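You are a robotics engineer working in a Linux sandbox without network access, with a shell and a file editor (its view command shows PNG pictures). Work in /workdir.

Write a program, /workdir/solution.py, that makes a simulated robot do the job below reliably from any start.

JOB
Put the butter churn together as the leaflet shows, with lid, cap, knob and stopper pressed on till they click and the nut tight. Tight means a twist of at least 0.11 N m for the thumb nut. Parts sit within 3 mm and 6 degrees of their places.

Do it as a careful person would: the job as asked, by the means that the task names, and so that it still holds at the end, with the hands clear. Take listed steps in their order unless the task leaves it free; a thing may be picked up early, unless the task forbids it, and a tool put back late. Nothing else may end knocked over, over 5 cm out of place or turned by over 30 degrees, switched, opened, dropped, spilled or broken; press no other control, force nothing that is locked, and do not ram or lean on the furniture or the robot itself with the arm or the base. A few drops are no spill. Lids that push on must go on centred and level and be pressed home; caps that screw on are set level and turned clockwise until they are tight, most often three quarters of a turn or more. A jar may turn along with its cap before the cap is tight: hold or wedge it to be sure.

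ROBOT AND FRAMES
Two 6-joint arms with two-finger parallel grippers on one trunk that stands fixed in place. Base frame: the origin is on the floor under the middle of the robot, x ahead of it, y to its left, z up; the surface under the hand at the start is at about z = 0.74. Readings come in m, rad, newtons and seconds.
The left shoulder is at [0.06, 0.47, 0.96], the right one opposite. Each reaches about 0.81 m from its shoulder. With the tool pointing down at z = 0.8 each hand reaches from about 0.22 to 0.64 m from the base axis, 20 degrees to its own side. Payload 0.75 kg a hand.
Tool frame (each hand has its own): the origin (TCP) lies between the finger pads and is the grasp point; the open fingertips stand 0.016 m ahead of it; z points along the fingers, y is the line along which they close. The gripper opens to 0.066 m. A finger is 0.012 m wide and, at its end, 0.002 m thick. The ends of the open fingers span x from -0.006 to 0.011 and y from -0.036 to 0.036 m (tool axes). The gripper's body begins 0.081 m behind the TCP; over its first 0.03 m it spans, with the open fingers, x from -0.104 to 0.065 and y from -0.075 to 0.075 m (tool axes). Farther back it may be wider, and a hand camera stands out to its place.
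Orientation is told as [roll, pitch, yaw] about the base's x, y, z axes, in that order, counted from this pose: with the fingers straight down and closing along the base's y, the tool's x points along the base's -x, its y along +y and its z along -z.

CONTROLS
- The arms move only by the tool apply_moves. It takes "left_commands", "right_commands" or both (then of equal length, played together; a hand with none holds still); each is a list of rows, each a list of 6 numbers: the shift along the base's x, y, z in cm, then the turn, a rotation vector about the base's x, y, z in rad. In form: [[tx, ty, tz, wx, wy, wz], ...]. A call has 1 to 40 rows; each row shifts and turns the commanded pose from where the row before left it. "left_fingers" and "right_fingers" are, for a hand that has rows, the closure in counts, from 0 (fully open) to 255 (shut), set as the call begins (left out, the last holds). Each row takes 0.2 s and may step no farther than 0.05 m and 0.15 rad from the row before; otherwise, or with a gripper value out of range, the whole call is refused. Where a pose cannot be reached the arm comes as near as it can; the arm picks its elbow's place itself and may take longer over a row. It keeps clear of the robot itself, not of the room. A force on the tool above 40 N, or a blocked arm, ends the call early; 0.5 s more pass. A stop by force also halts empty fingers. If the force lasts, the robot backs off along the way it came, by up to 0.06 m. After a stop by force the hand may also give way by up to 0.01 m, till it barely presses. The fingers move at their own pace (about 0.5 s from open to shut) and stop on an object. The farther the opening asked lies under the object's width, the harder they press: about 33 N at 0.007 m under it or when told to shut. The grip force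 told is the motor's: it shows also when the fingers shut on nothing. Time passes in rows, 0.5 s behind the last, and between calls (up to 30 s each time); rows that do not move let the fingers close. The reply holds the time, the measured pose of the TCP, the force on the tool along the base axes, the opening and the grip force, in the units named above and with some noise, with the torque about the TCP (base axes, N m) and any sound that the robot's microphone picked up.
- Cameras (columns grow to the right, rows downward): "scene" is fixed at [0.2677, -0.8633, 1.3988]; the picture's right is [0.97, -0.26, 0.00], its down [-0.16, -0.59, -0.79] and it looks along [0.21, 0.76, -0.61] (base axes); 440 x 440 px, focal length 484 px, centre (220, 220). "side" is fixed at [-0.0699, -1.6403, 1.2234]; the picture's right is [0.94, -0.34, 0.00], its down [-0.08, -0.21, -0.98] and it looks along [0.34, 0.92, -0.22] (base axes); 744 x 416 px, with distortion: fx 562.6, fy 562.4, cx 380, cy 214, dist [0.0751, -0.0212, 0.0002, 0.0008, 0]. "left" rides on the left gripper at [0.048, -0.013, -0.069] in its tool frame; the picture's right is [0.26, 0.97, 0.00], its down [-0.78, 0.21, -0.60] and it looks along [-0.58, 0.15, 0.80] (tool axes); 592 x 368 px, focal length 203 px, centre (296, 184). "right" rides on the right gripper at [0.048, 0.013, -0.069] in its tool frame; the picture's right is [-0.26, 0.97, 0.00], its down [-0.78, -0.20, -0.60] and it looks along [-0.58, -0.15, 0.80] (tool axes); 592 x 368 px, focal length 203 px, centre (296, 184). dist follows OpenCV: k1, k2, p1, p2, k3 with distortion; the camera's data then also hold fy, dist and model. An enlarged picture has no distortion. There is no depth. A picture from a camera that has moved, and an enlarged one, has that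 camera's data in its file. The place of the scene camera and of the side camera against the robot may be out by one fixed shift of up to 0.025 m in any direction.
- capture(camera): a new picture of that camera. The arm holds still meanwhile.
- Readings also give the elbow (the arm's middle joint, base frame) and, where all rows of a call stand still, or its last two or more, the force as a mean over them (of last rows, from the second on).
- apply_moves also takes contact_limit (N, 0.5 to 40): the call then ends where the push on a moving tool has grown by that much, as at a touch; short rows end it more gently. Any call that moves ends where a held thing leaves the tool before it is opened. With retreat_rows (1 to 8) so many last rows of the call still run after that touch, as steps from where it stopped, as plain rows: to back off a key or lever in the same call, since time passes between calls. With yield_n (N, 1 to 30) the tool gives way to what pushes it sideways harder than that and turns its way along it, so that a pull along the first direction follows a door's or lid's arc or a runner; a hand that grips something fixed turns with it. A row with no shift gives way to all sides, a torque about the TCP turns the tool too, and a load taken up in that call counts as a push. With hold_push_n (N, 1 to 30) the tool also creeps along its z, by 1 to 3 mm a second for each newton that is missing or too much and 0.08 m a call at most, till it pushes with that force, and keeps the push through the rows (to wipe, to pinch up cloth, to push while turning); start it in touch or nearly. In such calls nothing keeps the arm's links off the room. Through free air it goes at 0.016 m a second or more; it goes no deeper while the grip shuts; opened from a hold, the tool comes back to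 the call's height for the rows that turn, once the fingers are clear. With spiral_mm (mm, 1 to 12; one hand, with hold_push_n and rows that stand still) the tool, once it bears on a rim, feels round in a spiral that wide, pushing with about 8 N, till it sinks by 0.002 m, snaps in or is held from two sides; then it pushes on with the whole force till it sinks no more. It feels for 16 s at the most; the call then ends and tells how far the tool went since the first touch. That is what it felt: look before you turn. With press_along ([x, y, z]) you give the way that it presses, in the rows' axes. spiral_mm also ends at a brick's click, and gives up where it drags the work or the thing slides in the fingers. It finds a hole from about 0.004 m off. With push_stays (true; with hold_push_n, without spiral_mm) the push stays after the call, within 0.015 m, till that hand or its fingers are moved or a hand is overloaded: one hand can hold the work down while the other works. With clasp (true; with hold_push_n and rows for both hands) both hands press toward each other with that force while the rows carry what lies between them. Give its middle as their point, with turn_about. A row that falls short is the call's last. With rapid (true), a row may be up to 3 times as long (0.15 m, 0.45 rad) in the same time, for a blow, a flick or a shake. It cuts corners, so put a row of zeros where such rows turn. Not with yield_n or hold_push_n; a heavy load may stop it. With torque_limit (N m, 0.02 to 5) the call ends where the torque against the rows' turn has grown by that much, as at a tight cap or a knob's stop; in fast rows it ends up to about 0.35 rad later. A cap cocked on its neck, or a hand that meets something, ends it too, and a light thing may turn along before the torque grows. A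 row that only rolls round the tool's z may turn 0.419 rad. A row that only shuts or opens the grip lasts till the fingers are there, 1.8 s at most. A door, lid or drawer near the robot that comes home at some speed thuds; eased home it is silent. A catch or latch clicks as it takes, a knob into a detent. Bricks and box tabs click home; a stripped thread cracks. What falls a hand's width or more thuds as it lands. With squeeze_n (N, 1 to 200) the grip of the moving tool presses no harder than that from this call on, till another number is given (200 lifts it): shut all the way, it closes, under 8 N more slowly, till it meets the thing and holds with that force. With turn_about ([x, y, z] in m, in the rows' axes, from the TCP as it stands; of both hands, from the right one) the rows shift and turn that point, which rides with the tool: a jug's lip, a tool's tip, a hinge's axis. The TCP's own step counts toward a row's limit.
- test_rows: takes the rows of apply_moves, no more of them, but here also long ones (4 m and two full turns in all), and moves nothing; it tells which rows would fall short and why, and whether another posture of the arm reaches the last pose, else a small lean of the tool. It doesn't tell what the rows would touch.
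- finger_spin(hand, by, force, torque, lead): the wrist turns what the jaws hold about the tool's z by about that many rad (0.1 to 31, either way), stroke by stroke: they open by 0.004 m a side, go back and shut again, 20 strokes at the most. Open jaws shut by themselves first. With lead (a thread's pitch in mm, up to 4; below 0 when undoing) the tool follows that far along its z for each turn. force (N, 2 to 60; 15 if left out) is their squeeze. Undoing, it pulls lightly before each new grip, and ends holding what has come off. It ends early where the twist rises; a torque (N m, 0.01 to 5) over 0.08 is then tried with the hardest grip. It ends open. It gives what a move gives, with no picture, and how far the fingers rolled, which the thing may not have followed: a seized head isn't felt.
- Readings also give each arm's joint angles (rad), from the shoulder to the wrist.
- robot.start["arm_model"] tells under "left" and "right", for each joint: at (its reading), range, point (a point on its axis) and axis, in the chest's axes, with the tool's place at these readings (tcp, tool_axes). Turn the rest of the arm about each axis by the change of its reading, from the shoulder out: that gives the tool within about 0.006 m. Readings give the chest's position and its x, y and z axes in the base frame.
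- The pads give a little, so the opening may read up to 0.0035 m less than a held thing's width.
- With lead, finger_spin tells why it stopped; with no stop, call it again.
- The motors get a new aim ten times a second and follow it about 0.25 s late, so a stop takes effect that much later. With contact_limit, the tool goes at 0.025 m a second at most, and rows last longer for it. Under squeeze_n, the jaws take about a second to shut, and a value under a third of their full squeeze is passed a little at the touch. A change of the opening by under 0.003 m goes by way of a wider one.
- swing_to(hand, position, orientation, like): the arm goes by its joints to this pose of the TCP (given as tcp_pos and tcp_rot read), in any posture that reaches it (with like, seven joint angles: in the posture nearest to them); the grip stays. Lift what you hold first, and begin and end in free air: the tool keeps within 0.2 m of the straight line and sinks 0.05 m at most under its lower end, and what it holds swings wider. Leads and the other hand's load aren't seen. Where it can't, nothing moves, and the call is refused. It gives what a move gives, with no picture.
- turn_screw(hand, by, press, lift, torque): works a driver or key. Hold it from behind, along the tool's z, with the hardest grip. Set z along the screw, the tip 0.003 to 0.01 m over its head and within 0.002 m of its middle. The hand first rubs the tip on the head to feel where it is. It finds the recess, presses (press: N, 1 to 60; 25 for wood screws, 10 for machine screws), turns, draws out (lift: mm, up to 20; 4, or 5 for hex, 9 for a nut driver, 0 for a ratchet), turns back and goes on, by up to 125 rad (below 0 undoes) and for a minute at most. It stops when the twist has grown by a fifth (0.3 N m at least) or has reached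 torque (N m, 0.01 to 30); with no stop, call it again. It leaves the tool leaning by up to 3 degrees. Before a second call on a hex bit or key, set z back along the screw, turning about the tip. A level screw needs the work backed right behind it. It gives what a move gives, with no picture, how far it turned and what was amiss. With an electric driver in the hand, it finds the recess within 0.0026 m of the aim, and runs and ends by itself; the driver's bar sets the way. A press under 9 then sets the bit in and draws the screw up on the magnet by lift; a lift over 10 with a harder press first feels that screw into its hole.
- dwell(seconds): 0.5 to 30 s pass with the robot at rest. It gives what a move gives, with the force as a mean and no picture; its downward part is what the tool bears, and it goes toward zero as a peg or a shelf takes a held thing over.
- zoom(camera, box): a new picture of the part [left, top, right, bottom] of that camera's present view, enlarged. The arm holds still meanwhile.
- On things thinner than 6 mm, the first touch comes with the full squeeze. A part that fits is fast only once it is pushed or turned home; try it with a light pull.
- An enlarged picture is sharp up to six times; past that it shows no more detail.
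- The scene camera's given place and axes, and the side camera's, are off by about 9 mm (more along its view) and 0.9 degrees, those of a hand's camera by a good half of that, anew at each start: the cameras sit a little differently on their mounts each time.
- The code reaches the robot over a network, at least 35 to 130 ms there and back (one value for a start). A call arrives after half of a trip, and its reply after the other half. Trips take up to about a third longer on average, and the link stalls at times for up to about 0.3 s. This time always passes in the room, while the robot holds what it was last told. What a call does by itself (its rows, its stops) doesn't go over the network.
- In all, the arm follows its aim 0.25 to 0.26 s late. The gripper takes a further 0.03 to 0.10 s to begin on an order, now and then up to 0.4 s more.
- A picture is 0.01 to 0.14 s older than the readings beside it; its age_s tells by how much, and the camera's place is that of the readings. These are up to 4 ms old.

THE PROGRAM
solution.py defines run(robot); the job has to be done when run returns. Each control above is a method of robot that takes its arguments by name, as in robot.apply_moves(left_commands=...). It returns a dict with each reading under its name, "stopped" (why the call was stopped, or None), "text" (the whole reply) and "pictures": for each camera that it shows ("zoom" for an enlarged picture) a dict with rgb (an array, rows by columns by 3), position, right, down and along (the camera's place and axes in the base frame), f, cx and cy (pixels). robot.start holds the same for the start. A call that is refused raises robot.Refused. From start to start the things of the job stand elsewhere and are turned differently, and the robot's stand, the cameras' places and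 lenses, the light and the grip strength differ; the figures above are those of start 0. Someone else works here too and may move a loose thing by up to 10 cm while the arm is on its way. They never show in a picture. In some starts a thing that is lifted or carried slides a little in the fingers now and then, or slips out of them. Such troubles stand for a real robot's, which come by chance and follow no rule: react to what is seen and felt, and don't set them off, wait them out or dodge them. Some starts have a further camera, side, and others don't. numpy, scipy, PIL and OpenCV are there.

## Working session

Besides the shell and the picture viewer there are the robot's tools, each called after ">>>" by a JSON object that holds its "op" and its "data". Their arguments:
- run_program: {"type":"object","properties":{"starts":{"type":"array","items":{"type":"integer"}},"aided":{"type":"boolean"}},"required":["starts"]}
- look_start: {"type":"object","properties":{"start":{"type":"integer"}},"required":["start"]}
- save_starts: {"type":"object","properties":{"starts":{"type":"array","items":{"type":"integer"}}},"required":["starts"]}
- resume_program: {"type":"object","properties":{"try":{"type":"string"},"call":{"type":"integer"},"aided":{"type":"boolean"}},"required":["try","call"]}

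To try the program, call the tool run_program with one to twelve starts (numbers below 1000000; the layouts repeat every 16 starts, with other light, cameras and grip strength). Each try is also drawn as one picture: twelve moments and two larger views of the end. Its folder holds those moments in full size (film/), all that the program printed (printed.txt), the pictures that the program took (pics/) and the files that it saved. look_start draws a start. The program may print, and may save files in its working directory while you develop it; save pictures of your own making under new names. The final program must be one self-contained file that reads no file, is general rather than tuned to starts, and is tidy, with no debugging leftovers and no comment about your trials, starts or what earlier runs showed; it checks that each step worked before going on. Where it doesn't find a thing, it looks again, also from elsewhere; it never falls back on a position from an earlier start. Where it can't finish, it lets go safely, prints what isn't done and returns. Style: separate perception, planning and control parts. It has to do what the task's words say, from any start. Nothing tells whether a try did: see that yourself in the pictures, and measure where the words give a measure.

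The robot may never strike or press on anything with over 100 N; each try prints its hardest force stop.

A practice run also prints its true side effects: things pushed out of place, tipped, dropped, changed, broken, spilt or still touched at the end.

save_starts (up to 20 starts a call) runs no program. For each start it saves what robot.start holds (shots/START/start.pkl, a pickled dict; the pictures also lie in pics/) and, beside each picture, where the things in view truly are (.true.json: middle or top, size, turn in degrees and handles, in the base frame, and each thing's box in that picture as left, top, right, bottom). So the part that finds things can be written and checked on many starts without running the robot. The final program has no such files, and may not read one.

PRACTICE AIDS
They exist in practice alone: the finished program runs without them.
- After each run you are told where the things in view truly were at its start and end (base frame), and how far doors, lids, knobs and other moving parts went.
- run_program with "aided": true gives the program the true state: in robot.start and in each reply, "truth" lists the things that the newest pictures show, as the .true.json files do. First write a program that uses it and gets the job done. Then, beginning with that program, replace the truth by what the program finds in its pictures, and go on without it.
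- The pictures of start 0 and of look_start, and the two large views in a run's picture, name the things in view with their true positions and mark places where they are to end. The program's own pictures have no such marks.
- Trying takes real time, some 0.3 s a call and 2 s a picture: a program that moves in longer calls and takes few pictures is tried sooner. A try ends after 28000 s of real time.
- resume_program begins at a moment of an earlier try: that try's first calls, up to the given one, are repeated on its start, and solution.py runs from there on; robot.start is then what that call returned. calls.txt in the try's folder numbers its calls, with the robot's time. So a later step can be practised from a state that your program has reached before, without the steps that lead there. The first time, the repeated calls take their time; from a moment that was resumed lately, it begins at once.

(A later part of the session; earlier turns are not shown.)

```bash
cd /workdir; sed -n 400,680p src/g_job.py; cat src/dev.py; cat build.sh build_final.sh
```

```text
        self.bring_jar_back()
        hand = self.fetch(PADDLE)

        def over_socket(height):
            return pose(carry(self.room.places[JAR], seat_of(PADDLE)[:3, 3]) + Z * height, rotation)

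        rotation = np.eye(3)
        rotation = hand.placing([over_socket(0) @ spun(spin) for spin in ALL_ROUND], 0.14, [JAR])[:3, :3]
        self.look_at_churn(hand, over_socket(0.142) @ inverse(hand.held), PADDLE)
        hand.check_load()
        hand.arm.rebase()
        hand.move(shifted(hand.hand_for(over_socket(0.0)), Z * (hand.load[2, 3] - over_socket(0.0)[2, 3])),
                  hand.hand_for(over_socket(0.105)))
        hand.sight(JAR, 0.008)
        hand.arm.rebase()
        hand.move(hand.hand_for(over_socket(0.102)), hand.hand_for(over_socket(0.042)))
        hand.check_load()

        def aim():
            hand.sight(JAR, 0.006)
            return over_socket(0.02)

        hand.line_up(aim, 1.5)
        if hand.lower(over_socket(9 * MM * (hand.lean() > 52 * DEG))) > 5 * MM:
            raise Setback("the paddle does not go into its socket")
        hand.let_go(0.03)
        self.confirm(hand, PADDLE, 3 * MM)

    def fit_lid(self):
        if LID not in self.room.built:
            self.bring_jar_back()
            self.lay_lid()
        self.press_from_above(LID)
        self.secure(LID)
        self.measure_square(self.worker)

    def lay_lid(self):
        room, hand = self.room, self.fetch(LID)
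        rim, pin = self.gauge_jar(hand)
        hand.move(hand.hand_for(spun(self.LID_TURN, pin + Z * 0.012)))
        self.sink_lid(hand, rim + self.sink_lid(hand, pin, 12 * MM, 8.5 * MM), 9 * MM, 1.5 * MM)
        hand.let_go()
        shift = room.places[LID][:3, 3] - room.seat(LID)[:3, 3]
        room.places.update({part: shifted(room.places[part], shift) for part in (JAR, PADDLE)})
        room.add(LID)

    def gauge_jar(self, hand):
        """The lid hides the jar's rim and the paddle's pin: they are measured from two places aside, and their places
        inferred for the hand above them."""
        places = self.room.places

        def tops():
            return np.array([carry(places[part], Z * part.height) for part in (JAR, PADDLE)])

        def doubt(aside):
            return sum(hand.doubt_from(shifted(over, aside * share), JAR, Z * JAR.height) for share in (1, 0.5))

        over = hand.hand_for(spun(self.LID_TURN, places[JAR][:3, 3] + Z * 0.172))
        aside = min(np.vstack([circle(12) * 0.11, circle(12) * 0.09]), key=doubt)
        log('aside', aside, doubt(aside) * 1e3)  #dev
        hand.travel(shifted(over, aside))
        hand.check_load()
        hand.sight(JAR, 0.02)
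        self.inspect(hand, PADDLE)
        far = tops()
        hand.move(shifted(over, aside / 2))
        fit = hand.measure(JAR, [places[JAR]], 0.008, freedom=(5 * MM, 0.02, 0.2))
        if angle_between(fit.frame[:3, 2], Z) > 2 * DEG or gap(fit.frame, places[JAR])[0] > 8 * MM:
            raise Setback("the two views of the jar do not agree")
        hand.accept(JAR, fit)
        log('seen', far * 1e3, tops() * 1e3)  #dev
        return 2 * tops() - far

    def sink_lid(self, hand, point, depth, enough):
        """Lowers the lid round a hidden point, feeling about for where it sinks enough; gives how far off that is."""
        for shift in [np.zeros(3), *circle(4) * 2 * MM]:
            frame = spun(self.LID_TURN, point + shift)
            hand.line_up(lambda: shifted(frame, Z * 0.004), 1.2)
            hand.lower(shifted(frame, -Z * depth))
            hand.check_load()
            sunk = point[2] - hand.load[2, 3]
            log('  REL lid', depth, (hand.load[:3, 3] - point) * 1e3, fmt(hand.load)); TR('lid', 'jar', 'paddle')  #dev
            if hand.has_clicked() or sunk > enough and angle_between(hand.load[:3, 2], Z) < 3 * DEG:
                return shift
            hand.draw_up(sunk + 0.008)
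            hand.check_load()
        raise Setback("the lid does not go into the jar")

    def measure_square(self, hand):
        """Finds how the square on the paddle's shaft is turned, where it stands out of the lid."""
        lid = hand.sight(LID, 0.008)
        foot = pose(carry(lid, seat_of(PADDLE)[:3, 3] - seat_of(LID)[:3, 3]), self.room.places[PADDLE][:3, :3])
        foot = spun(heading(foot[:3, 0]), foot[:3, 3])
        view = hand.camera.view(carry(foot, SHAFT_END.creases[::5, :3]), 0.004)
        fits = [fit_pose(SHAFT_END, foot @ spun(angle), [view], MM, (0.7 * MM, 1e-4, 0.2))
                for angle in np.array([0, -15, 15, -30, 30, 45]) * DEG]
        fit = max(fits, key=lambda fit: fit.score + 0.04 * (fit is fits[0]))
        log('  square', [(round(f.score, 2), round(heading(f.frame[:3, 0]) / DEG)) for f in fits]); SHOW(view, SHAFT_END, fit); TR('paddle', 'lid')  #dev
        if fit.score < 0.25:
            raise Setback("the paddle's shaft does not show in the lid")
        self.room.places[PADDLE] = fit.frame

    def turn_on_lid(self, part):
        return heading((inverse(self.room.places[LID]) @ self.room.places[part])[:3, 0])

    def fit_gear(self):
        hand = self.put_on(GEAR, self.turn_on_lid(PADDLE) + np.arange(4) * np.pi / 2, 0.021, 1.5 * MM, 8 * DEG)
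        hand.let_go()
        self.confirm(hand, GEAR)

    def fit_cap(self):
        self.snap_on(CAP, 0.012)
        self.inspect(self.worker, GEAR)

    def fit_wheel(self):
        """The crank is turned toward the arm that will bring the knob."""
        side = self.hand_to_take(KNOB).side if KNOB in self.room.places else -1
        hand = self.put_on(WHEEL, meshing_turns(self.turn_on_lid(GEAR), side), 0.045, 1.5 * MM, 3 * DEG)
        hand.let_go()
        self.confirm(hand, WHEEL)

    def fit_nut(self):
        """Runs the nut down stroke by stroke and tightens it, while the other hand holds the churn by its filler."""
        if self.nut_is_on():
            self.return_to_nut(self.worker)
        else:
            self.start_nut()
        hand, holder = self.worker, self.worker.partner
        try:
            hand.arm.relax()
            self.roll_back(hand)
            self.hold_churn(holder)
            self.run_down(hand)
        finally:
            hand.arm.grip(NUT.width + 0.012, 3)
            hand.back_off(Z * 0.03)
            holder.arm.grip(0.046)
            holder.back_off(-0.06 * holder.pose[:3, 2])
        holder.park()
        if not self.sits(hand, NUT, 1.5 * MM):
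            raise Setback("the nut is stuck above its seat")

    def nut_is_on(self):
        room = self.room
        if self.worker.part is not NUT and NUT not in room.places:
            self.scout.find([NUT])
            if gap(room.places[NUT], room.seat(NUT))[0] < 0.01:
                room.add(NUT)
        return NUT in room.built

    def start_nut(self):
        """Sets the nut on the post and gives it a first stroke, bearing down in a soft grip that spares the lid."""
        room, hand = self.room, self.put_on(NUT, ALL_ROUND, 0.0145, THREAD_LENGTH + 2.4 * MM, roll=-1.2)
        if not hand.holds_straight(6.5 * DEG):
            raise Setback("the nut has slid in the fingers")
        room.places[NUT], hand.part = shifted(room.seat(NUT), Z * THREAD_LENGTH), None
        room.add(NUT)
        hand.arm.press(1.5, 4, 1, squeeze_n=SOFT_SQUEEZE)
        log('  first press', hand.arm.force, hand.pose[:3, 3] * 1e3)  #dev
        hand.arm.roll(self.WRIST_ROLL - hand.arm.q[5], 0.08, 0.7 * MM, torque_limit=0.08)
        log('  first stroke', hand.arm.force, hand.pose[:3, 3] * 1e3, hand.arm.q[5])  #dev
        hand.arm.relax()
        hand.arm.grip(NUT.width + 0.012, 4, squeeze_n=SOFT_SQUEEZE)
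        log('  first open', hand.arm.force, hand.pose[:3, 3] * 1e3, hand.arm.width)  #dev
        hand.sight(LID, 0.011)
        log('  first height', (hand.pose - self.round_nut(hand.pose[:3, :3]))[:3, 3] * 1e3)  #dev
        hand.lift((self.round_nut(hand.pose[:3, :3]) - hand.pose)[2, 3] - 0.002)
        self.inspect(hand, NUT)

    def round_nut(self, rotation, height=0.0):
        """The hand's pose with the fingertips on both sides of the nut, or so high above that."""
        return pose(self.room.places[NUT][:3, 3] + Z * (height + 0.005) - rotation @ NUT_GRIP, rotation)

    def return_to_nut(self, hand):
        rotations = [tool_rotation(0, 0, spin) for spin in ALL_ROUND]
        rotation = rotations[hand.best_of(list(map(self.round_nut, rotations)), NUT.width + 0.012, without=[NUT])]
        hand.arm.grip(NUT.width + 0.012)
        self.look_at_churn(hand, self.round_nut(rotation, 0.04), NUT)
        self.inspect(hand, NUT)
        hand.arm.rebase()
        hand.move(self.round_nut(rotation, 0.04), self.round_nut(rotation, 0.015))
        hand.track(NUT)
        hand.arm.rebase()
        hand.move(self.round_nut(rotation), pace=0.004)

    def hold_churn(self, hand):
        """Grips the filler's neck from the far side, leaning clear of the hand at the nut."""
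        rotation, seen = tool_rotation(-140 * DEG * hand.side, 65 * DEG, np.pi), self.room.places[LID]

        def at_neck(back=0.0, up=0.0):
            neck = carry(self.room.places[LID], np.array([FILLER, 0, 22.5]) * MM)
            return pose(neck + Z * up - rotation @ (FINGERTIP + Z * (back - 0.004)), rotation)

        def goal():
            hand.sight(LID, 0.005)
            return at_neck()

        hand.travel(at_neck(0.06, 0.01), opening=0.046, alone=False)
        for back, up, radius in ((0.03, 0.005, 0.025), (0.0, 0.003, 0.008)):
            hand.sight(LID, radius)
            hand.arm.rebase()
            hand.move(at_neck(back, up), pace=0.005)
        hand.steer(goal, np.array([1.5, 1.5, 2.0]))
        hand.arm.relax()
        hand.arm.grip(0.034, 2)
        hand.arm.grip(0.0, 5)
        self.room.update(LID, seen)
        if abs(hand.arm.width - 0.027) > 0.004:
            raise Setback("the filler's neck is not in the grip")

    def run_down(self, hand):
        def goal():
            hand.track(NUT)
            return self.round_nut(turn_onto(hand.pose[:3, 2], -Z) @ hand.pose[:3, :3])

        for _ in range(12):
            hand.steer(goal, np.array([1.0, 1.2, 1.5]))
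            hand.arm.relax()
            hand.arm.grip(0.0, 5)
            if abs(hand.arm.width - NUT.width) > 0.003:
                raise Setback("the nut is not in the grip")
            if self.stroke(hand) and self.tighten(hand):
                return
            self.roll_back(hand)
        raise Setback("the nut does not get tight")

    def stroke(self, hand):
        """Turns the nut as far as the wrist goes; tells whether the twist rose before that."""
        before = hand.arm.q[5]
        stopped = hand.arm.roll(self.WRIST_ROLL - before, 0.08, 0.7 * MM, torque_limit=0.08)
        height = max(0.0, (self.room.places[NUT] - self.room.seat(NUT))[2, 3]
                     - THREAD_PITCH * (hand.arm.q[5] - before) / (2 * np.pi))
        self.room.places[NUT] = shifted(self.room.seat(NUT), Z * height)
        log('  stroke', stopped, hand.arm.q[5], hand.arm.twisting, round(height * 1e3, 1), hand.arm.force)  #dev
        return stopped

    def roll_back(self, hand):
        hand.arm.grip(NUT.width + 0.012, 3)
        hand.arm.roll(-self.WRIST_ROLL - hand.arm.q[5])

    def tighten(self, hand):
        """Turns on in small steps till the twist reads well over what is asked plus the wrist's own friction."""
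        hand.arm.relax()
        twists = []
        for _ in range(10):
            hand.arm.roll(0.035, 0.02)
            twists.append(hand.arm.twisting)
            if len(twists) > 3 and np.mean(twists[-2:]) > self.TIGHT:
                break
        log('  tighten', np.array(twists), hand.arm.width); hand.camera.view(); TR('nut', 'lid')  #dev
        hand.arm.roll(-0.02)
        twist = max(np.convolve(twists, [0.5, 0.5]))
        print(f"the nut bears a twist of {twist:.2f} N m")
        return twist > 0.8 * self.TIGHT

    def fit_knob(self):
        self.snap_on(KNOB, 0.02)

    def fit_stopper(self):
        self.snap_on(STOPPER, 0.014)


def run(robot):
    robot = Spy(robot)  #dev
    if RESUME: robot.start = Unpick(open(RESUME, 'rb')).load()['start']  #dev
    job = Job(robot)
    job = DEVJOB(job, robot)  #dev
    try:
        job.work()
    except MISHAPS as setback:
        print("stopped:", setback)
        job.regain()
    job.withdraw()
    missing = [part.name for part in PARTS if part not in job.room.done]
    print("not done: " + ", ".join(missing) if missing else "the churn is put together")
    FINAL(job)  #dev


import pickle, time, os, io, traceback
np.set_printoptions(suppress=True, linewidth=200, precision=2)
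LOG=open('log.txt','w') if os.path.exists('.link') else None
DEV={'n':0,'robot':None,'truth':{},'t':0,'calls':0}
def log(*a): print(f"[{DEV['calls']} {DEV['t']:.0f}s]",*a,file=LOG,flush=True)
class Spy:
    def __init__(s,r): s.r=r; s.start=r.start; s.Refused=r.Refused; DEV['robot']=s; s.note(r.start)
    def note(s,x):
        for t in x.get('truth',[]):
            if 'yaw' in t and 'board' not in t['name']: DEV['truth'][t['name'].split()[-1]]=t
        DEV['t']=x.get('time',DEV['t'])
        return x
    def __getattr__(s,k):
        f=getattr(s.r,k)
        def g(**kw):
            x=s.note(f(**kw)); DEV['calls']+=1
            if x.get('stopped') or x.get('heard'): log('  >',k,x.get('stopped'),'HEARD',x.get('heard'))
            return x
        return g
def TR(*names):
    for n in names:
        t=DEV['truth'].get(n)
        if t: log('   truth',n,t['centre'],t.get('yaw'),'tilt',t.get('tilt'),t.get('foot_top_z'))
def TD(part,frame):
    t=DEV['truth'].get(part.name)
    if not t: return ''
    c=carry(frame,part.middle+(X*.0153 if part is WHEEL else 0))
    return f"err{((c-t['centre'])*1e3).round().astype(int)} T{t.get('tilt')}"
def SHOW(view,shape,fit):
    DEV['n']+=1
    if not LOG: return
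    im=(255*(view.rgb/255.)**.8).astype(np.uint8)
    _,px,n=view.edges(shape,fit.frame)
    for p,m in zip(px,n):
        t=np.array([m[1],-m[0]])*1.2
        cv2.line(im,tuple(((p-t)*16).round().astype(int)),tuple(((p+t)*16).round().astype(int)),(255,0,255),1,cv2.LINE_AA,4)
    cv2.putText(im,f"{DEV['n']} c{DEV['calls']} s{fit.score:.2f} c{fit.colour:.2f} n{fit.count}",(4,im.shape[0]-6),0,.6,(255,255,0),2)
    cv2.imwrite(f"v{DEV['n']:03d}.jpg",im[...,::-1],[1,80])
    if DEV.get('keep'): pickle.dump((view.rgb,view.f,view.centre,view.camera,view.screens and [(s.__dict__,f) for s,f in view.screens],shape.__dict__,fit.frame,fit.score),open(f"v{DEV['n']:03d}.pkl",'wb'))
def SURVEY(view,patch,hand):
    if not LOG or not view: return
    cv2.imwrite(f"s{DEV['calls']:03d}.jpg",view.rgb[...,::-1],[1,85])
    pickle.dump(dict(rgb=view.rgb,f=view.f,centre=view.centre,camera=view.camera,hand=view.hand,width=hand.arm.width,patch=patch,truth=DEV['truth']),open(f"s{DEV['calls']:03d}.pkl",'wb'))
def fmt(T): return f"{(T[:3,3]*1e3).round(1)} tilt {angle_between(T[:3,2],Z)/DEG:.1f} yaw {heading(T[:3,0])/DEG:.1f}"
BYNAME={p.name:p for p in PARTS}
class Pick(pickle.Pickler):
    def persistent_id(s,o): return o.name if isinstance(o,Part) else None
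class Unpick(pickle.Unpickler):
    def persistent_load(s,n): return BYNAME[n]
def checkpoint(name,job):
    st={'room':job.room.__dict__,'dev':{k:DEV[k] for k in('truth','calls','n')},'start':dict(DEV['robot'].start),'clicks':job.link.clicks,
        'job':{k:v for k,v in job.__dict__.items() if k not in('link','room','hands','scout','worker') and not callable(v)},'worker':job.hands.index(job.worker),
        'H':[dict(arm={a:b for a,b in h.arm.__dict__.items() if a not in('robot','body')},mount=h.camera.mount,errors=h.camera.errors,cov=h.camera.covariance,part=h.part,held=h.held,grip=None) for h in job.hands]}
    Pick(open(f'ck_{name}.pkl','wb')).dump(st); log('CHECKPOINT',name,'call',DEV['calls'],f'cpu {time.process_time():.0f}')
def DEVJOB(job,robot):
    if RESUME:
        st=Unpick(open(RESUME,'rb')).load(); robot.start=st['start']; DEV.update(st['dev']); job=Job(robot)
        job.room.__dict__.update(st['room']); job.__dict__.update(st['job']); job.link.clicks=st['clicks']; job.worker=job.hands[st['worker']]
        for h,d in zip(job.hands,st['H']):
            h.arm.__dict__.update(d['arm']); h.camera.mount=d['mount']; h.camera.errors=d.get('errors',np.zeros(6)); h.camera.covariance=d.get('cov',h.camera.covariance); h.part=d['part']; h.held=d['held']
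        job.prepare=lambda:None
    if UNTIL=='survey': job.work=lambda:job.attempt(job.prepare); job.withdraw=lambda:None
    if UNTIL in BYNAME:
        global checkpoint; ck=checkpoint
        def checkpoint(name,job):
            ck(name,job)
            if name==UNTIL: raise Setback('until '+name)
    if UNTIL=='views':
        job.scout.find=lambda parts:[job.scout.survey(p,0.0) for p in Scout.PATCHES+Scout.FRONT]; job.work=lambda:job.attempt(job.prepare); job.withdraw=lambda:None
    return job
def FINAL(job): log('END',[p.name for p in job.room.done],f'cpu {time.process_time():.0f}')
#!/bin/bash
# usage: build.sh [resume.pkl|-] [until]
R=None; [ -n "$1" ] && [ "$1" != "-" ] && R="'/workdir/$1'"
cat src/a_geometry.py src/b_shapes.py src/b2_parts.py src/c_fit.py src/c2_search.py src/c3_eye.py src/d_plan.py src/e_control.py src/f_hand.py src/g_job.py src/dev.py > solution.py
echo "RESUME=$R; UNTIL='$2'" >> solution.py
python3 -c "import solution"
#!/bin/bash
cat src/a_geometry.py src/b_shapes.py src/b2_parts.py src/c_fit.py src/c2_search.py src/c3_eye.py src/d_plan.py src/e_control.py src/f_hand.py src/g_job.py | grep -v '#dev$' > solution.py
python3 -c "import solution"
```

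```bash
cd /workdir; cat src/b2_parts.py; cat src/c2_search.py
```

```text
FULL_OPENING = 0.066
FINGERTIP, NUT_GRIP = np.array([[3.0, 0, 16.0], [1.6, 0, 16.0]]) * MM
TABLE, BOARD, GROUND = 0.74, 0.748, 0.744
FARTHEST = 0.8  # no arm reaches the table farther ahead

# Distances in mm: the lid's post and filler from its middle, the crank's pin from the wheel's.
POST, FILLER, CRANK = 38.0, -34.0, 50.7
GEAR_TEETH, WHEEL_TEETH = 12, 26
JAR_RINGS = np.array([54.1, 42.2])
JAR_WEIGHT = 6.5  # N


def finger_ring(z, opening, side):
    """Corners of a finger's section, in mm."""
    back = 16 - z
    near, far, inner, outer = 8 + 0.198 * back, -1.94 - 0.358 * back, 0.101 * back - 0.1, 1.63 + 0.446 * back
    return [(x, side * (opening / MM / 2 + y), z)
            for x, y in ((near, inner), (near, outer), (far, outer), (far, inner))]


def jaws(opening):
    """The two fingers in the tool's frame."""
    shape = Shape()
    for side in (-1, 1):
        shape.taper(finger_ring(16, opening, side), finger_ring(-22, opening, side), "black")
        shape.solid(finger_ring(-21, opening, side) + finger_ring(-42, opening, side))
        shape.solid([(x, side * (opening / MM / 2 + y), z) for y in (6.2, 31) for x, z in
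                     ((-24, -41), (20, -39), (26.5, -45), (28, -52), (24, -58), (20, -80), (-25, -80))])
    return shape


def jar_shape():
    shape = Shape().lathe([(55.5, 1), (55.5, 130), (51.6, 130)], solid=False)
    shape.lathe([(radius, 0) for radius in JAR_RINGS], solid=False)
    return shape.lathe([(11.1, 7.3), (11.1, 23.3), (8.3, 23.3), (5.2, 20.1), (5.2, 8)], "ivory", faint=(4,))


def shaft_end_shape(step):
    """The square and the pin at the top of the paddle."""
    shape = Shape().prism(box(-3.2, 3.2, 3.2), 129.8, 139.3, step=step)
    return shape.lathe([(2.6, 139.3), (2.6, 145.6), (1.7, 147.8), (0, 147.8)])


def paddle_shape():
    shape = shaft_end_shape(1.5).lathe([(0, 0), (3.5, 0), (5, 2), (5, 129.8), (2.5, 129.8)], "steel", faint=(2, 4))
    for k, (low, high) in enumerate([(23.7, 50.7), (57.9, 84.7)] * 2):
        shape.prism(box(6, 41, 2.75) @ turn(Z * k * np.pi / 2)[:2, :2].T, low, high, "wood", step=3.5)
    return shape


def lid_shape():
    shape = Shape().lathe([(48.5, 0), (51, 8.2), (58, 8.2), (58, 14.2), (12, 14.2)], "red", faint=(4,))
    shape.lathe([(11.5, 15.2), (5.3, 15.2), (5.3, 5)], "brass", faint=(2,))
    shape.lathe([(13.9, 14.2), (13.9, 25.8), (10, 25.8), (10, 5)], "red", at=(FILLER, 0), faint=(3,))
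    shape.lathe([(11, 14.2), (11, 16.2), (5, 16.2)], "red", at=(POST, 0), faint=(2,))
    return shape.lathe([(5, 16.2), (5, 47.3), (4, 47.3), (4, 55.5), (3, 57.6), (0, 57.6)], "steel", at=(POST, 0))


def gear_shape():
    shape = Shape().lathe([(0, 0), (9.33, 0), (9.33, 9.5), (5.5, 9.5)], "brass", faint=(3,))
    shape.teeth(GEAR_TEETH, 15 * DEG, [(9.33, 1.3), (12, 1.1), (13.8, 0.4)], 0.1, 9.4)
    return shape.prism(box(-3.55, 3.55, 3.55), 0, 9.5, step=0.9, hole=True)


def wheel_shape():
    shape = Shape().lathe([(0, 0), (23.5, 0), (23.5, 9.6), (11, 9.6), (11, 30.2), (5.35, 30.2), (5.35, 9)],
                          "ivory", faint=(6,))
    shape.teeth(WHEEL_TEETH, 0.0, [(23.5, 1.3), (26, 1.25), (28, 0.35)], 0.2, 9.4)
    shape.prism(box(9, 58.1, 7), 25.6, 29.6, "ivory", hidden=(3,))
    return shape.lathe([(3.4, 29.6), (3.4, 45.1), (2.3, 46.1), (0, 46.1)], "steel", at=(CRANK, 0))


def turned_shape(material, *profile, faint=()):
    return Shape().lathe(profile, material, faint=faint)


class Hold:
    """A place to grip a part, in mm: the point on which the fingertips close, and the width there.

    They close along the part's y, turned by one of the turns (degrees, each with its cost) or by half a round more.
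    A round part has no turns.
    """

    def __init__(self, point, width, turns=None):
        self.point, self.width = np.array(point) * MM, width * MM
        self.turns = turns and [((angle + half) * DEG, cost) for angle, cost in turns.items() for half in (0, 180)]


class Part:
    """A loose thing: its looks, its bulk as cylinders (x, y, radius, low, high), and where it can be held.

    mark is the height and the radius of its most telling patch, which is of the given material.
    period is the turn after which it looks the same, 0 for a round thing; lies are its tilts once it has fallen over.
    leans is the range of the fingers' angle to its axis (degrees) in which it can be put in its place.
    """

    def __init__(self, name, shape, bulk, material, mark, *holds, period=0.0, lies=(), leans=(-10, 10)):
        self.name, self.shape, self.material, self.period, self.lies = name, shape, material, period, lies
        self.bulk, self.mark, self.holds, self.width = np.array(bulk) * MM, np.array(mark) * MM, holds, holds[0].width
        self.leans = np.array(leans) * DEG
        self.corners = shape.creases[ConvexHull(shape.creases[:, :3]).vertices, :3]
        self.hull = np.vstack([circle(12 if r < 0.02 else 24) * r + (x, y, z) for x, y, r, low, high in self.bulk
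                               for z in np.linspace(low, high, 2 + int((high - low) / 0.03))])
        self.height = self.hull[:, 2].max()
        self.middle = np.array([0, 0, self.height / 2])
        self.size = float(np.ptp(self.hull, axis=0).max())

    def lowest(self, frame):
        return carry(frame, self.corners)[:, 2].min()

    def highest(self, frame):
        return carry(frame, self.corners)[:, 2].max()

    def allows(self, lean, excess):
        return self.leans[0] - excess < lean < self.leans[1] + excess

    def distance(self, points):
        """The least distance from points in the part's frame to its bulk, below 0 inside."""
        out = np.linalg.norm(points[:, None, :2] - self.bulk[:, :2], axis=2) - self.bulk[:, 2]
        up = np.maximum(self.bulk[:, 3] - points[:, 2:], points[:, 2:] - self.bulk[:, 4])
        return np.min(np.hypot(np.maximum(out, 0), np.maximum(up, 0)) + np.minimum(np.maximum(out, up), 0))


JAR = Part("jar", jar_shape(), [(0, 0, 56, 0, 130)], "ivory", (0, 25), Hold((0, 53.7, 108), 4), leans=(-60, 60))
PADDLE = Part("paddle", paddle_shape(), [(0, 0, 5, 0, 148), (0, 0, 41, 23, 83)], "wood", (54, 22),
              Hold((0, 0, 105), 10), period=np.pi, lies=[45, 90, 110], leans=(-20, 70))
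LID = Part("lid", lid_shape(), [(0, 0, 58, 0, 12), (POST, 0, 5, 12, 58), (FILLER, 0, 14, 12, 26)], "red", (14, 50),
           Hold((POST, 0, 32), 10, {90 + off: abs(off) / 20 for off in range(-90, 90, 10)}), period=2 * np.pi)
GEAR = Part("gear", gear_shape(), [(0, 0, 13.8, 0, 9.5)], "brass", (6, 12),
            Hold((0, 0, 2.5), 27, dict.fromkeys(range(0, 180, 30), 0)), period=np.pi / 2, lies=[90])
CAP = Part("cap", turned_shape("black", (2.75, 8), (2.75, 1.1), (3.8, 0), (8, 0), (8, 11), (6, 13), (0, 13),
                               faint=(0,)),
           [(0, 0, 8, 0, 13)], "black", (7, 8), Hold((0, 0, 3.5), 16), lies=[90])
WHEEL = Part("wheel", wheel_shape(),
             [(0, 0, 28, 0, 9.5), (0, 0, 11, 9, 30), *((x, 0, 7, 25, 29.6) for x in (13, 21, 29, 37, 45, 52)),
              (CRANK, 0, 3.4, 30, 46)], "ivory", (12, 26),
             Hold((0, 0, 15), 22, {off: abs(off) / 40 for off in range(-20, 21, 10)}),
             Hold((CRANK, 0, 33.5), 7, {90 + off: 2 + abs(off) / 60 for off in range(-90, 90, 10)}), period=2 * np.pi)
NUT = Part("nut", turned_shape("steel", (4.35, 1), (5.35, 0), (12.5, 0), (13.5, 1), (13.5, 11), (12.5, 12), (4.35, 12),
                               (4.35, 2), faint=(7,)),
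           [(0, 0, 13.5, 0, 12)], "steel", (7, 13), Hold((0, 0, 4), 26), lies=[90], leans=(0, 0))
KNOB = Part("knob", turned_shape("wood", (3.5, 8), (3.5, 1.1), (4.6, 0), (9.5, 0), (9.5, 30), (7.5, 32), (0, 32),
                                 faint=(0,)),
            [(0, 0, 9.5, 0, 32)], "wood", (16, 12), Hold((0, 0, 16), 19), lies=[90])
STOPPER = Part("stopper", turned_shape("blue", (0, 0), (8, 0), (9.8, 4), (9.8, 10), (13, 10), (13, 19.9), (11, 22),
                                       (0, 22), faint=(2,)),
               [(0, 0, 10, 0, 10), (0, 0, 13, 10, 22)], "blue", (14, 13), Hold((0, 0, 12.5), 26), lies=[65])
PARTS = [JAR, PADDLE, LID, GEAR, CAP, WHEEL, NUT, KNOB, STOPPER]
SNAPS = [LID, CAP, KNOB, STOPPER]
SHAFT_END = shaft_end_shape(0.7)

# Where each part's origin belongs: on which other part, and where in that one's frame (mm).
SEATS = {PADDLE: (JAR, (0, 0, 8)), LID: (JAR, (0, 0, 122)), GEAR: (LID, (0, 0, 15.5)), CAP: (LID, (0, 0, 26.1)),
         WHEEL: (LID, (POST, 0, 16.2)), NUT: (LID, (POST, 0, 47.5)), KNOB: (WHEEL, (CRANK, 0, 29.6)),
         STOPPER: (LID, (FILLER, 0, 15.8))}
THREAD_LENGTH, THREAD_PITCH = 6.9 * MM, 1.25 * MM
# The round parts that, once on, never shift against another one, with their places in its frame (mm).
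RIDERS = {LID: {part: SEATS[part][1] for part in (CAP, NUT, STOPPER)}, WHEEL: {NUT: (0, 0, 31.3)}}


def seat_of(part, spin=0.0):
    return spun(spin, np.array(SEATS[part][1]) * MM)




# The merit from which a fit counts as the part, and that from which no other stance or place is tried.
FOUND, LIKELY, SURE = 0.27, 0.42, 0.55

# Hue in degrees, its tolerance, and the least and greatest saturation of each coloured material.
HUES = {"red": (0, 14, 0.36, 1.0), "blue": (213, 22, 0.42, 1.0), "green": (122, 40, 0.2, 1.0),
        "wood": (28, 10, 0.33, 0.78), "brass": (42, 13, 0.62, 1.0), "ivory": (36, 22, 0.10, 0.36)}


def ramp(values, low, high):
    return np.clip((values - low) / (high - low), 0, 1)


def material_maps(rgb):
    """For each material, how well each pixel's colour suits it."""
    hue, saturation, value = cv2.split(cv2.cvtColor(rgb.astype(np.float32) / 255, cv2.COLOR_RGB2HSV))
    maps = {name: ramp(np.abs(wrap(hue - middle, 360)), 1.5 * width, 0.7 * width) * ramp(value, 0.06, 0.14)
            * ramp(saturation, low - 0.06, low + 0.04) * ramp(saturation, high + 0.1, high)
            for name, (middle, width, low, high) in HUES.items()}
    maps["ivory"] = np.maximum(maps["ivory"], 0.75 * ramp(saturation, 0.25, 0.15)) * ramp(value, 0.25, 0.45)
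    maps["black"] = ramp(value, 0.36, 0.2) * ramp(saturation * value, 0.12, 0.05)
    maps["steel"] = ramp(saturation, 0.35, 0.2) * ramp(value, 0.12, 0.25)
    return np.array([maps[name] for name in MATERIALS])


def direction_maps(view):
    """For each of eight directions, how clear an edge with that normal lies near each pixel."""
    across, down = (cv2.Sobel(view.blurred(0.7), cv2.CV_32F, *order) / 4 for order in ((1, 0), (0, 1)))
    xx, yy, xy = (np.mean(a * b, axis=2) for a, b in ((across, across), (down, down), (across, down)))
    power, angle = np.hypot(xx - yy, 2 * xy), np.arctan2(2 * xy, xx - yy) / 2
    clear = power / (power + max(0.05, 2.5 * np.sqrt(np.median(power))) ** 2)
    maps = [(clear * np.cos(angle - k * np.pi / 8) ** 12).astype(np.float32) for k in range(8)]
    return np.array([0.5 * m + 0.5 * cv2.dilate(m, np.ones((3, 3))) for m in maps])


def aimed(view, point, scale, half):
    """The view turned toward a point, at so many pixels per metre there and so many to each side."""
    rotation = turn_onto(view.camera[:3, 2], point - view.eye) @ view.camera[:3, :3]
    f = scale * norm(point - view.eye)
    source, target = (np.array([[a, 0, c[0]], [0, a, c[1]], [0, 0, 1]])
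                      for a, c in ((view.f, view.centre), (f, (half, half))))
    warp = source @ view.camera[:3, :3].T @ rotation @ np.linalg.inv(target)
    smooth = cv2.GaussianBlur(view.rgb, (0, 0), max(0.3, 0.4 * view.scale(point) / scale))
    rgb = cv2.warpPerspective(smooth, warp, (2 * half + 1,) * 2, flags=cv2.INTER_LINEAR | cv2.WARP_INVERSE_MAP,
                              borderMode=cv2.BORDER_REPLICATE)
    return View({"rgb": rgb, "f": f, "cx": half + 0.5, "cy": half + 0.5}, pose(view.eye, rotation))


def slide(shape, guesses, view, radius, grain):
    """Slides each guessed pose across the view; gives (score, pose) at its best place, best first."""
    outlines = []
    for guess in guesses:
        points, _, _ = view.edges(shape, guess)
        outlines.append(carry(guess, points))
    shown = np.vstack(outlines)
    if len(shown) < 8:
        return []
    middle = (shown.min(axis=0) + shown.max(axis=0)) / 2
    scale = min(1 / grain, view.scale(middle))
    travel = int(radius * scale) + 1
    size = int(np.linalg.norm(shown - middle, axis=1).max() * scale * 1.3) + 2
    local = aimed(view, middle, scale, travel + size)
    local.screens = view.screens
    maps = np.concatenate([direction_maps(local), material_maps(local.rgb)])
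    windows = np.lib.stride_tricks.sliding_window_view(maps, (2 * travel + 1,) * 2, axis=(1, 2))
    offsets = np.hypot(*np.mgrid[-travel:travel + 1, -travel:travel + 1]) / travel
    results = []
    for guess in guesses:
        _, pixels, normals = local.edges(shape, guess)
        spots, materials = shape.patches(carry(inverse(guess), view.eye))
        seen = local.shows(carry(guess, spots))
        directions = np.round(np.arctan2(normals[:, 1], normals[:, 0]) * 8 / np.pi).astype(int) % 8
        scores = -0.05 * offsets ** 2
        for weight, layers, places in ((0.7, directions, pixels),
                                       (0.3, 8 + materials[seen], local.project(carry(guess, spots[seen])))):
            some = np.random.default_rng(0).permutation(len(layers))[:300]
            if len(some):
                columns, rows = np.clip(np.round(places[some]).astype(int) - travel, 0, 2 * size).T
                scores = scores + weight * windows[layers[some], rows, columns].mean(axis=0)
        row, column = np.unravel_index(np.argmax(scores), scores.shape)
        ray = local.ray(local.centre + (column - travel, row - travel))
        results.append((scores[row, column], turned_about(guess, turn_onto(middle - view.eye, ray), view.eye)))
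    return sorted(results, key=lambda result: -result[0])


class Survey:
    """A view spread out on a level, in which the patches that may be parts are picked out."""

    STEP = 2 * MM

    def __init__(self, view, middle, radius):
        offsets = np.arange(-radius, radius, self.STEP)
        self.view = view
        self.points = np.dstack([*np.meshgrid(middle[0] + offsets, middle[1] + offsets),
                                 np.full((len(offsets),) * 2, middle[2])])
        self.free = view.shows(self.points.reshape(-1, 3)).reshape(self.points.shape[:2])
        smooth = cv2.GaussianBlur(view.rgb, (0, 0), max(0.4, 0.3 * view.scale(middle) * self.STEP))
        rgb = cv2.remap(smooth, view.project(self.points).astype(np.float32), None, cv2.INTER_LINEAR,
                        borderMode=cv2.BORDER_REPLICATE)
        self.materials = dict(zip(MATERIALS, material_maps(rgb)))
        self.tones, ground = (np.log(image + np.float32(20)) for image in (rgb, cv2.medianBlur(rgb, 35)))
        self.contrast = ramp(np.abs(self.tones - ground).max(axis=2), 0.04, 0.2)
        self.inside = ndimage.binary_erosion(self.free, iterations=2)

    def blobs(self, material, radius):
        """How much more of a material there is at each place than round it."""
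        suits = self.materials[material]
        if material in ("ivory", "steel"):
            suits = 0.3 * (1 - self.materials["green"]) + 0.7 * np.maximum(suits, 0.6 * self.materials["steel"])
            suits = suits * self.contrast
        inner, outer = (cv2.GaussianBlur((suits * self.inside).astype(np.float32), (0, 0), share * radius / self.STEP,
                                         borderType=cv2.BORDER_CONSTANT) for share in (0.6, 1.3))
        return inner - outer

    def rings(self, radii):
        """How well edges follow circles of these radii round each place."""
        across, down = (cv2.Sobel(self.tones.mean(axis=2), cv2.CV_32F, *order) / 4 for order in ((1, 0), (0, 1)))
        edges = (across + 1j * down) ** 2
        edges *= self.inside / (np.abs(edges) + 0.05 ** 2)
        reach = int(max(radii) / self.STEP) + 4
        offsets = np.add.outer(1j * np.arange(-reach, reach + 1), np.arange(-reach, reach + 1))
        kernel = sum(np.exp(-0.5 * (np.abs(offsets) - radius / self.STEP) ** 2) for radius in radii)
        return signal.fftconvolve(edges, kernel / kernel.sum() * np.exp(-2j * np.angle(offsets)), "same").real

    def patches(self, part):
        """The places where the part's mark may be, as (strength, point). The glass shows by the rings of its foot."""
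        strength = self.rings(JAR_RINGS * MM) if part is JAR else self.blobs(part.material, part.mark[1])
        peaks = (strength > 0.07) & (strength == ndimage.maximum_filter(strength, int(3 * part.mark[1] / self.STEP)))
        level = self.points[0, 0, 2] + part.mark[0] - 0.01
        return [(float(value), self.view.on_level(self.view.project(point), level))
                for value, point in zip(strength[peaks], self.points[peaks])]

    def boards(self):
        """Places on the green boards, a centimetre apart."""
        green = ndimage.binary_opening((self.materials["green"] > 0.5) & self.free, iterations=8)
        return self.points[::5, ::5, :2][green[::5, ::5]]

    def share(self, material, points):
        """How much of the ground at the points is of a material."""
        cells = np.round((np.asarray(points)[:, :2] - self.points[0, 0, :2]) / self.STEP).astype(int)
        columns, rows = np.clip(cells, 0, len(self.free) - 1).T
        free = self.free[rows, columns]
        return float(self.materials[material][rows, columns][free].mean()) if free.any() else 0.0


def standing_poses(part, point):
    """The part upright, turned every way, with its mark at a point."""
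    return [spun(angle, point - Z * part.mark[0]) for angle in np.arange(0, part.period or DEG, 10 * DEG)]


def spun_poses(part, frame, most=7.5 * DEG):
    """The part turned either way, by so much at most."""
    most, step = min(most, part.period / 2), (2.5 if most < 10 * DEG else 5) * DEG
    return [frame @ spun(k * step) for k in sorted(range(-round(most / step), round(most / step) + 1), key=abs)]


def leaning_poses(part, frame, angles, count):
    """The part tipped about its mark by these angles (degrees) in all directions."""
    pivot = carry(frame, Z * part.mark[0])
    return [turned_about(frame, turn(way * angle * DEG), pivot) for angle in angles for way in circle(count)]


def fallen_poses(part, point, tilt):
    """The part on its side, with its mark over a point that was found for it standing."""
    spins = np.arange(0, part.period or DEG, 45 * DEG)
    poses = [frame for spin in spins
             for frame in leaning_poses(part, spun(spin, point - Z * part.mark[0]), [tilt], 24)]
    return [shifted(frame, Z * (point[2] - part.mark[0] - part.lowest(frame))) for frame in poses]
```

```bash
cd /workdir; cat src/e_control.py; grep -n -i "scout\|closer\|SETBACK\|SURVEY" runs/056_start132/log.txt | cut -c1-260 | head -50
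```

```text
# =============================================================================
# Control
# =============================================================================

class Setback(Exception):
    """A step has not worked."""


class Missing(Setback):
    """A part is not where it was."""

    def __init__(self, part):
        super().__init__(f"the {part.name} is not where it was")
        self.part = part


class InTheWay(Setback):
    """A part has to be put aside first."""

    def __init__(self, part):
        super().__init__(f"the {part.name} is in the way")
        self.part = part


# A picture in which nothing shows can also end a step by way of an empty array or a singular matrix.
MISHAPS = (Setback, ValueError, LookupError, cv2.error)
FULL_SQUEEZE, SOFT_SQUEEZE, LIGHT_SQUEEZE = 200, 10, 5  # N


class Link:
    """The robot's controls. A refusal becomes a setback. The clicks that are heard are counted, less the pops
    with which parts come loose again."""

    def __init__(self, robot):
        self.robot, self.start, self.clicks = robot, robot.start, 0

    def __getattr__(self, control):
        def call(**arguments):
            try:
                reply = getattr(self.robot, control)(**arguments)
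            except self.robot.Refused as refusal:
                raise Setback(f"{control} was refused: {refusal}") from refusal
            heard = str(reply.get("heard"))
            self.clicks += heard.count("snap") + heard.count("click") - heard.count("pop")
            return reply

        return call


class Arm:
    """One arm with its soft, sticking joints.

    A joint comes to rest off its command by its sag under gravity and by a dead
    band on the side it came from. Paths are commanded that much ahead, and what
    still differs is trimmed away by the readings.
    """

    STIFFNESS = np.array([43.0, 265.0, 227.0, 10.4, 37.0, 10.4])

    def __init__(self, robot, hand):
        self.robot, self.hand = robot, hand
        self.body = Kinematics(robot.start, hand)
        self.burden = NO_BURDEN
        self.take(robot.start)
        self.start_afresh()

    def take(self, reply):
        key = self.hand + "_"
        self.q = self.body.joints_of(reply[key + "joint angles"])
        self.notice(pose(reply[key + "tcp_pos"],
                         Rotation.from_euler("xyz", reply[key + "tcp_rot"]).as_matrix() @ TOOL_DOWN))
        self.width = reply[key + "grip_width"]
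        self.twisting = -float(np.dot(reply[key + "moment"], self.tool[:3, 2]))
        self.force = np.array(reply[key + "contact_force"])
        self.reply = reply

    def notice(self, tool):
        q = self.body.solve(tool)
        self.tool, self.q = tool, self.q if q is None else q

    def joints_for(self, tool):
        q = self.body.solve(tool)
        if q is None:
            raise Setback(f"the {self.hand} arm cannot reach that far")
        return q

    def start_afresh(self):
        """Takes the robot's command, which it does not tell, to be what holds the bare arm where it is."""
        self.way = np.zeros(6)
        self.shift, self.twist = np.zeros(3), np.eye(3)
        self.command = self.body.forward(self.q + self.sag_and_band(self.q, NO_BURDEN)[0])

    def sag_and_band(self, q, burden):
        load = self.body.torques(q, burden)
        return (-load * [0, 0.0038, 0.0017, 0.012, 0.009, 0],
                np.abs(load) * [0, 0.0017, 0.0017, 0, 0, 0] + [0.0019, 0.0085, 0, 0.0017, 0.0038, 0.002])

    def command_for(self, q, push=None):
        sag, band = self.sag_and_band(q, self.burden)
        ahead = q + sag + self.way * band
        if push is not None:
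            ahead += self.body.jacobian(q).T @ push / self.STIFFNESS
        ahead[2] = max(ahead[2], self.body.crook + 0.05)
        command = self.body.forward(ahead)
        return pose(command[:3, 3] + self.shift, self.twist @ command[:3, :3])

    def play(self, commands, opening=None, **options):
        """Sends commanded poses as rows, splitting too long a step; tells whether a torque limit ended them."""
        rows = []
        for command in commands:
            shift = command[:3, 3] - self.command[:3, 3]
            twist = turn_vector(command[:3, :3] @ self.command[:3, :3].T)
            count = int(max(norm(shift) / 0.048, norm(twist) / 0.145)) + 1
            rows += [[float(v) for v in np.r_[shift * 100, twist] / count]] * count
            self.command = command
        if opening is not None:
            options[self.hand + "_fingers"] = int(np.clip(round(255 * (1 - opening / FULL_OPENING)), 0, 255))
            options.setdefault("squeeze_n", FULL_SQUEEZE)
        for first in range(0, len(rows), 40):
            self.take(self.robot.apply_moves(**{self.hand + "_commands": rows[first:first + 40]}, **options))
            if self.reply["stopped"]:
                self.start_afresh()
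                if "torque" not in self.reply["stopped"]:
                    raise Setback(self.reply["stopped"])
                return True
        return False

    def follow(self, joints, **options):
        commands, last = [], self.q
        for q in joints:
            moving = np.abs(q - last) > 0.0007
            self.way = np.where(moving, np.sign(q - last), self.way)
            last = np.where(moving, q, last)
            commands.append(self.command_for(q))
        return self.play(commands, **options)

    def line(self, start, goal, pace):
        distance, angle = gap(start, goal)
        count = int(max(distance / pace, angle / min(0.12, 8 * pace))) + 1
        shares = np.arange(1, count + 1) / count
        shares = np.r_[0.3 / count, shares[:-1], 1 - 0.4 / count, 1 - 0.12 / count, 1]
        return [self.joints_for(between(start, goal, share)) for share in shares]

    def move(self, *goals, pace=0.03, **options):
        joints, start = [], self.tool
        for goal in goals:
            joints += self.line(start, goal, pace)
            start = goal
        return self.follow(joints, **options)

    def learn(self, goal, gain):
        self.shift += gain * (goal[:3, 3] - self.tool[:3, 3])
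        self.twist = turn(gain * turn_vector(goal[:3, :3] @ self.tool[:3, :3].T)) @ self.twist

    def rebase(self):
        """Takes the present command to be the right one for where the arm is."""
        model = self.command_for(self.q)
        self.shift += self.command[:3, 3] - model[:3, 3]
        self.twist = self.command[:3, :3] @ model[:3, :3].T @ self.twist

    def ease_in(self, goal, onward=-Z, run_up=0.008):
        """Backs off and runs onto the goal, so that no joint has to break loose on the last millimetres."""
        q, behind = self.joints_for(goal), self.joints_for(shifted(goal, -onward * run_up))
        way = np.where(q - behind < -0.002, -1.0, 1.0)
        behind = q - way * np.maximum(np.abs(q - behind), [0.004, 0.012, 0.01, 0.006, 0.008, 0.008])
        self.way = -way
        back = self.command_for(behind)
        self.way = way
        end = self.command_for(q)
        self.play([back] * 2 + [between(back, end, share) for share in (0.35, 0.6, 0.8, 0.93, 1, 1)])
        self.learn(goal, 0.55)

    def relax(self, **options):
        """Commands the place where the arm is: it then neither leans on anything nor creeps on while it waits."""
        self.way = np.zeros(6)
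        end = self.command_for(self.q)
        self.play([between(self.command, end, share) for share in (0.3, 0.6, 0.85, 1)], **options)

    def press(self, force, rows=6, hold=2, **options):
        """Bears down from where the arm is; each joint is commanded ahead by its share of the load."""
        q, push = self.q.copy(), np.r_[0, 0, -force, 0, 0, 0]
        rates = np.linalg.solve(self.body.jacobian(q), np.r_[-Z, 0, 0, 0])
        self.way = np.where(np.abs(rates) > 0.3, np.sign(rates), 0)
        end = self.command_for(q, push)
        return self.play([between(self.command, end, k / rows) for k in range(1, rows + 1)] + [end] * hold, **options)

    def roll(self, angle, step=0.14, sink=0.0, **options):
        """Turns the wrist alone; sink is how far the tool goes along its fingers meanwhile."""
        count = int(abs(angle) / step) + 1
        self.way[5] = np.sign(angle)
        places = [self.q + np.eye(6)[5] * angle * k / count for k in range(count + 1)]
        models = [self.command_for(q) for q in places]
        shift = self.command[:3, 3] - models[0][:3, 3]
        twist = self.command[:3, :3] @ models[0][:3, :3].T
        return self.play([pose(model[:3, 3] + shift + self.tool[:3, 2] * sink * k / count, twist @ model[:3, :3])
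                          for k, model in enumerate(models)][1:], **options)

    def grip(self, opening, rows=4, **options):
        return self.play([self.command] * rows, opening, **options)
3:[51 74s] scout lid 0.68 0.90 m0.65 n666 [495.3 365.1 747.1] tilt 3.7 yaw -37.1 err[15  8 -1] T0 cpu 4
4:[51 74s] scout jar 0.79 0.53 m0.60 n543 [455.9 -94.5 747. ] tilt 3.2 yaw 1.5 err[15 -2  7] T0 cpu 5
5:[51 74s] scout paddle 0.69 0.98 m0.68 n186 [630.8   8.9 744.2] tilt 3.4 yaw 42.3 err[12  1  4] T0 cpu 5
6:[51 74s] scout wheel 0.46 0.80 m0.42 n581 [ 762.3 -362.6  744.9] tilt 2.2 yaw -175.0 err[  5 -16   5] T0 cpu 13
7:[56 85s] closer wheel 0.61 0.81 m0.55 n580 [ 766.7 -363.6  745. ] tilt 2.4 yaw -175.0 err[  9 -17   5] T0 v3
8:[56 85s] scout stopper 0.68 0.78 m0.60 n154 [ 461.9 -402.8  744.7] tilt 5.0 yaw 0.2 err[  9 -29  -3] T0 cpu 15
9:[56 85s] scout gear 0.44 0.50 m0.33 n128 [ 646.3 -124.4  758.1] tilt 92.7 yaw 66.0 err[ 54 213   5] T0 cpu 17
10:[63 93s] closer gear 0.19 0.50 m0.14 n193 [ 630.4 -140.2  757.8] tilt 88.7 yaw 54.2 err[ 38 197   5] T0 v7
11:[63 93s] scout gear 0.31 0.99 m0.31 n210 [ 604.1 -357.   744.9] tilt 4.0 yaw 77.2 err[ 16 -22  -3] T0 cpu 19
12:[71 98s] closer gear 0.55 1.00 m0.55 n217 [ 598.2 -354.6  745. ] tilt 4.5 yaw 77.0 err[ 10 -19  -3] T0 v11
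13:[71 98s] scout knob 0.77 1.00 m0.77 n165 [ 645.1 -127.2  744.4] tilt 2.1 yaw 0.0 err[23 -5  4] T0 cpu 20
14:[71 98s] scout cap 0.82 0.88 m0.77 n124 [ 584.3 -120.   744.5] tilt 3.4 yaw 0.0 err[18 -4  5] T0 cpu 20
15:[71 98s] scout nut 0.61 1.00 m0.61 n178 [745.1  48.5 752.2] tilt 40.8 yaw 6.6 err[340 269   3] T0 cpu 22
16:[71 98s] SURVEY [('lid', 'err[15  8 -1] T0'), ('jar', 'err[15 -2  7] T0'), ('paddle', 'err[12  1  4] T0'), ('wheel', 'err[  9 -17   5] T0'), ('stopper', 'err[  9 -29  -3] T0'), ('gear', 'err[ 10 -19  -3] T0'), ('knob', 'err[23 -5  4] T0'), ('cap', 'err[18 -
17:[71 98s] CHECKPOINT survey call 71 cpu 22
297:[377 575s] SETBACK the left hand cannot take the nut 
309:[383 581s] SETBACK the left hand cannot take the nut 
321:[389 586s] SETBACK the left hand cannot take the nut 
333:[395 591s] SETBACK the left hand cannot take the nut 
345:[401 596s] SETBACK the left hand cannot take the nut 
357:[407 600s] SETBACK the left hand cannot take the nut 
369:[413 605s] SETBACK the left hand cannot take the nut 
```

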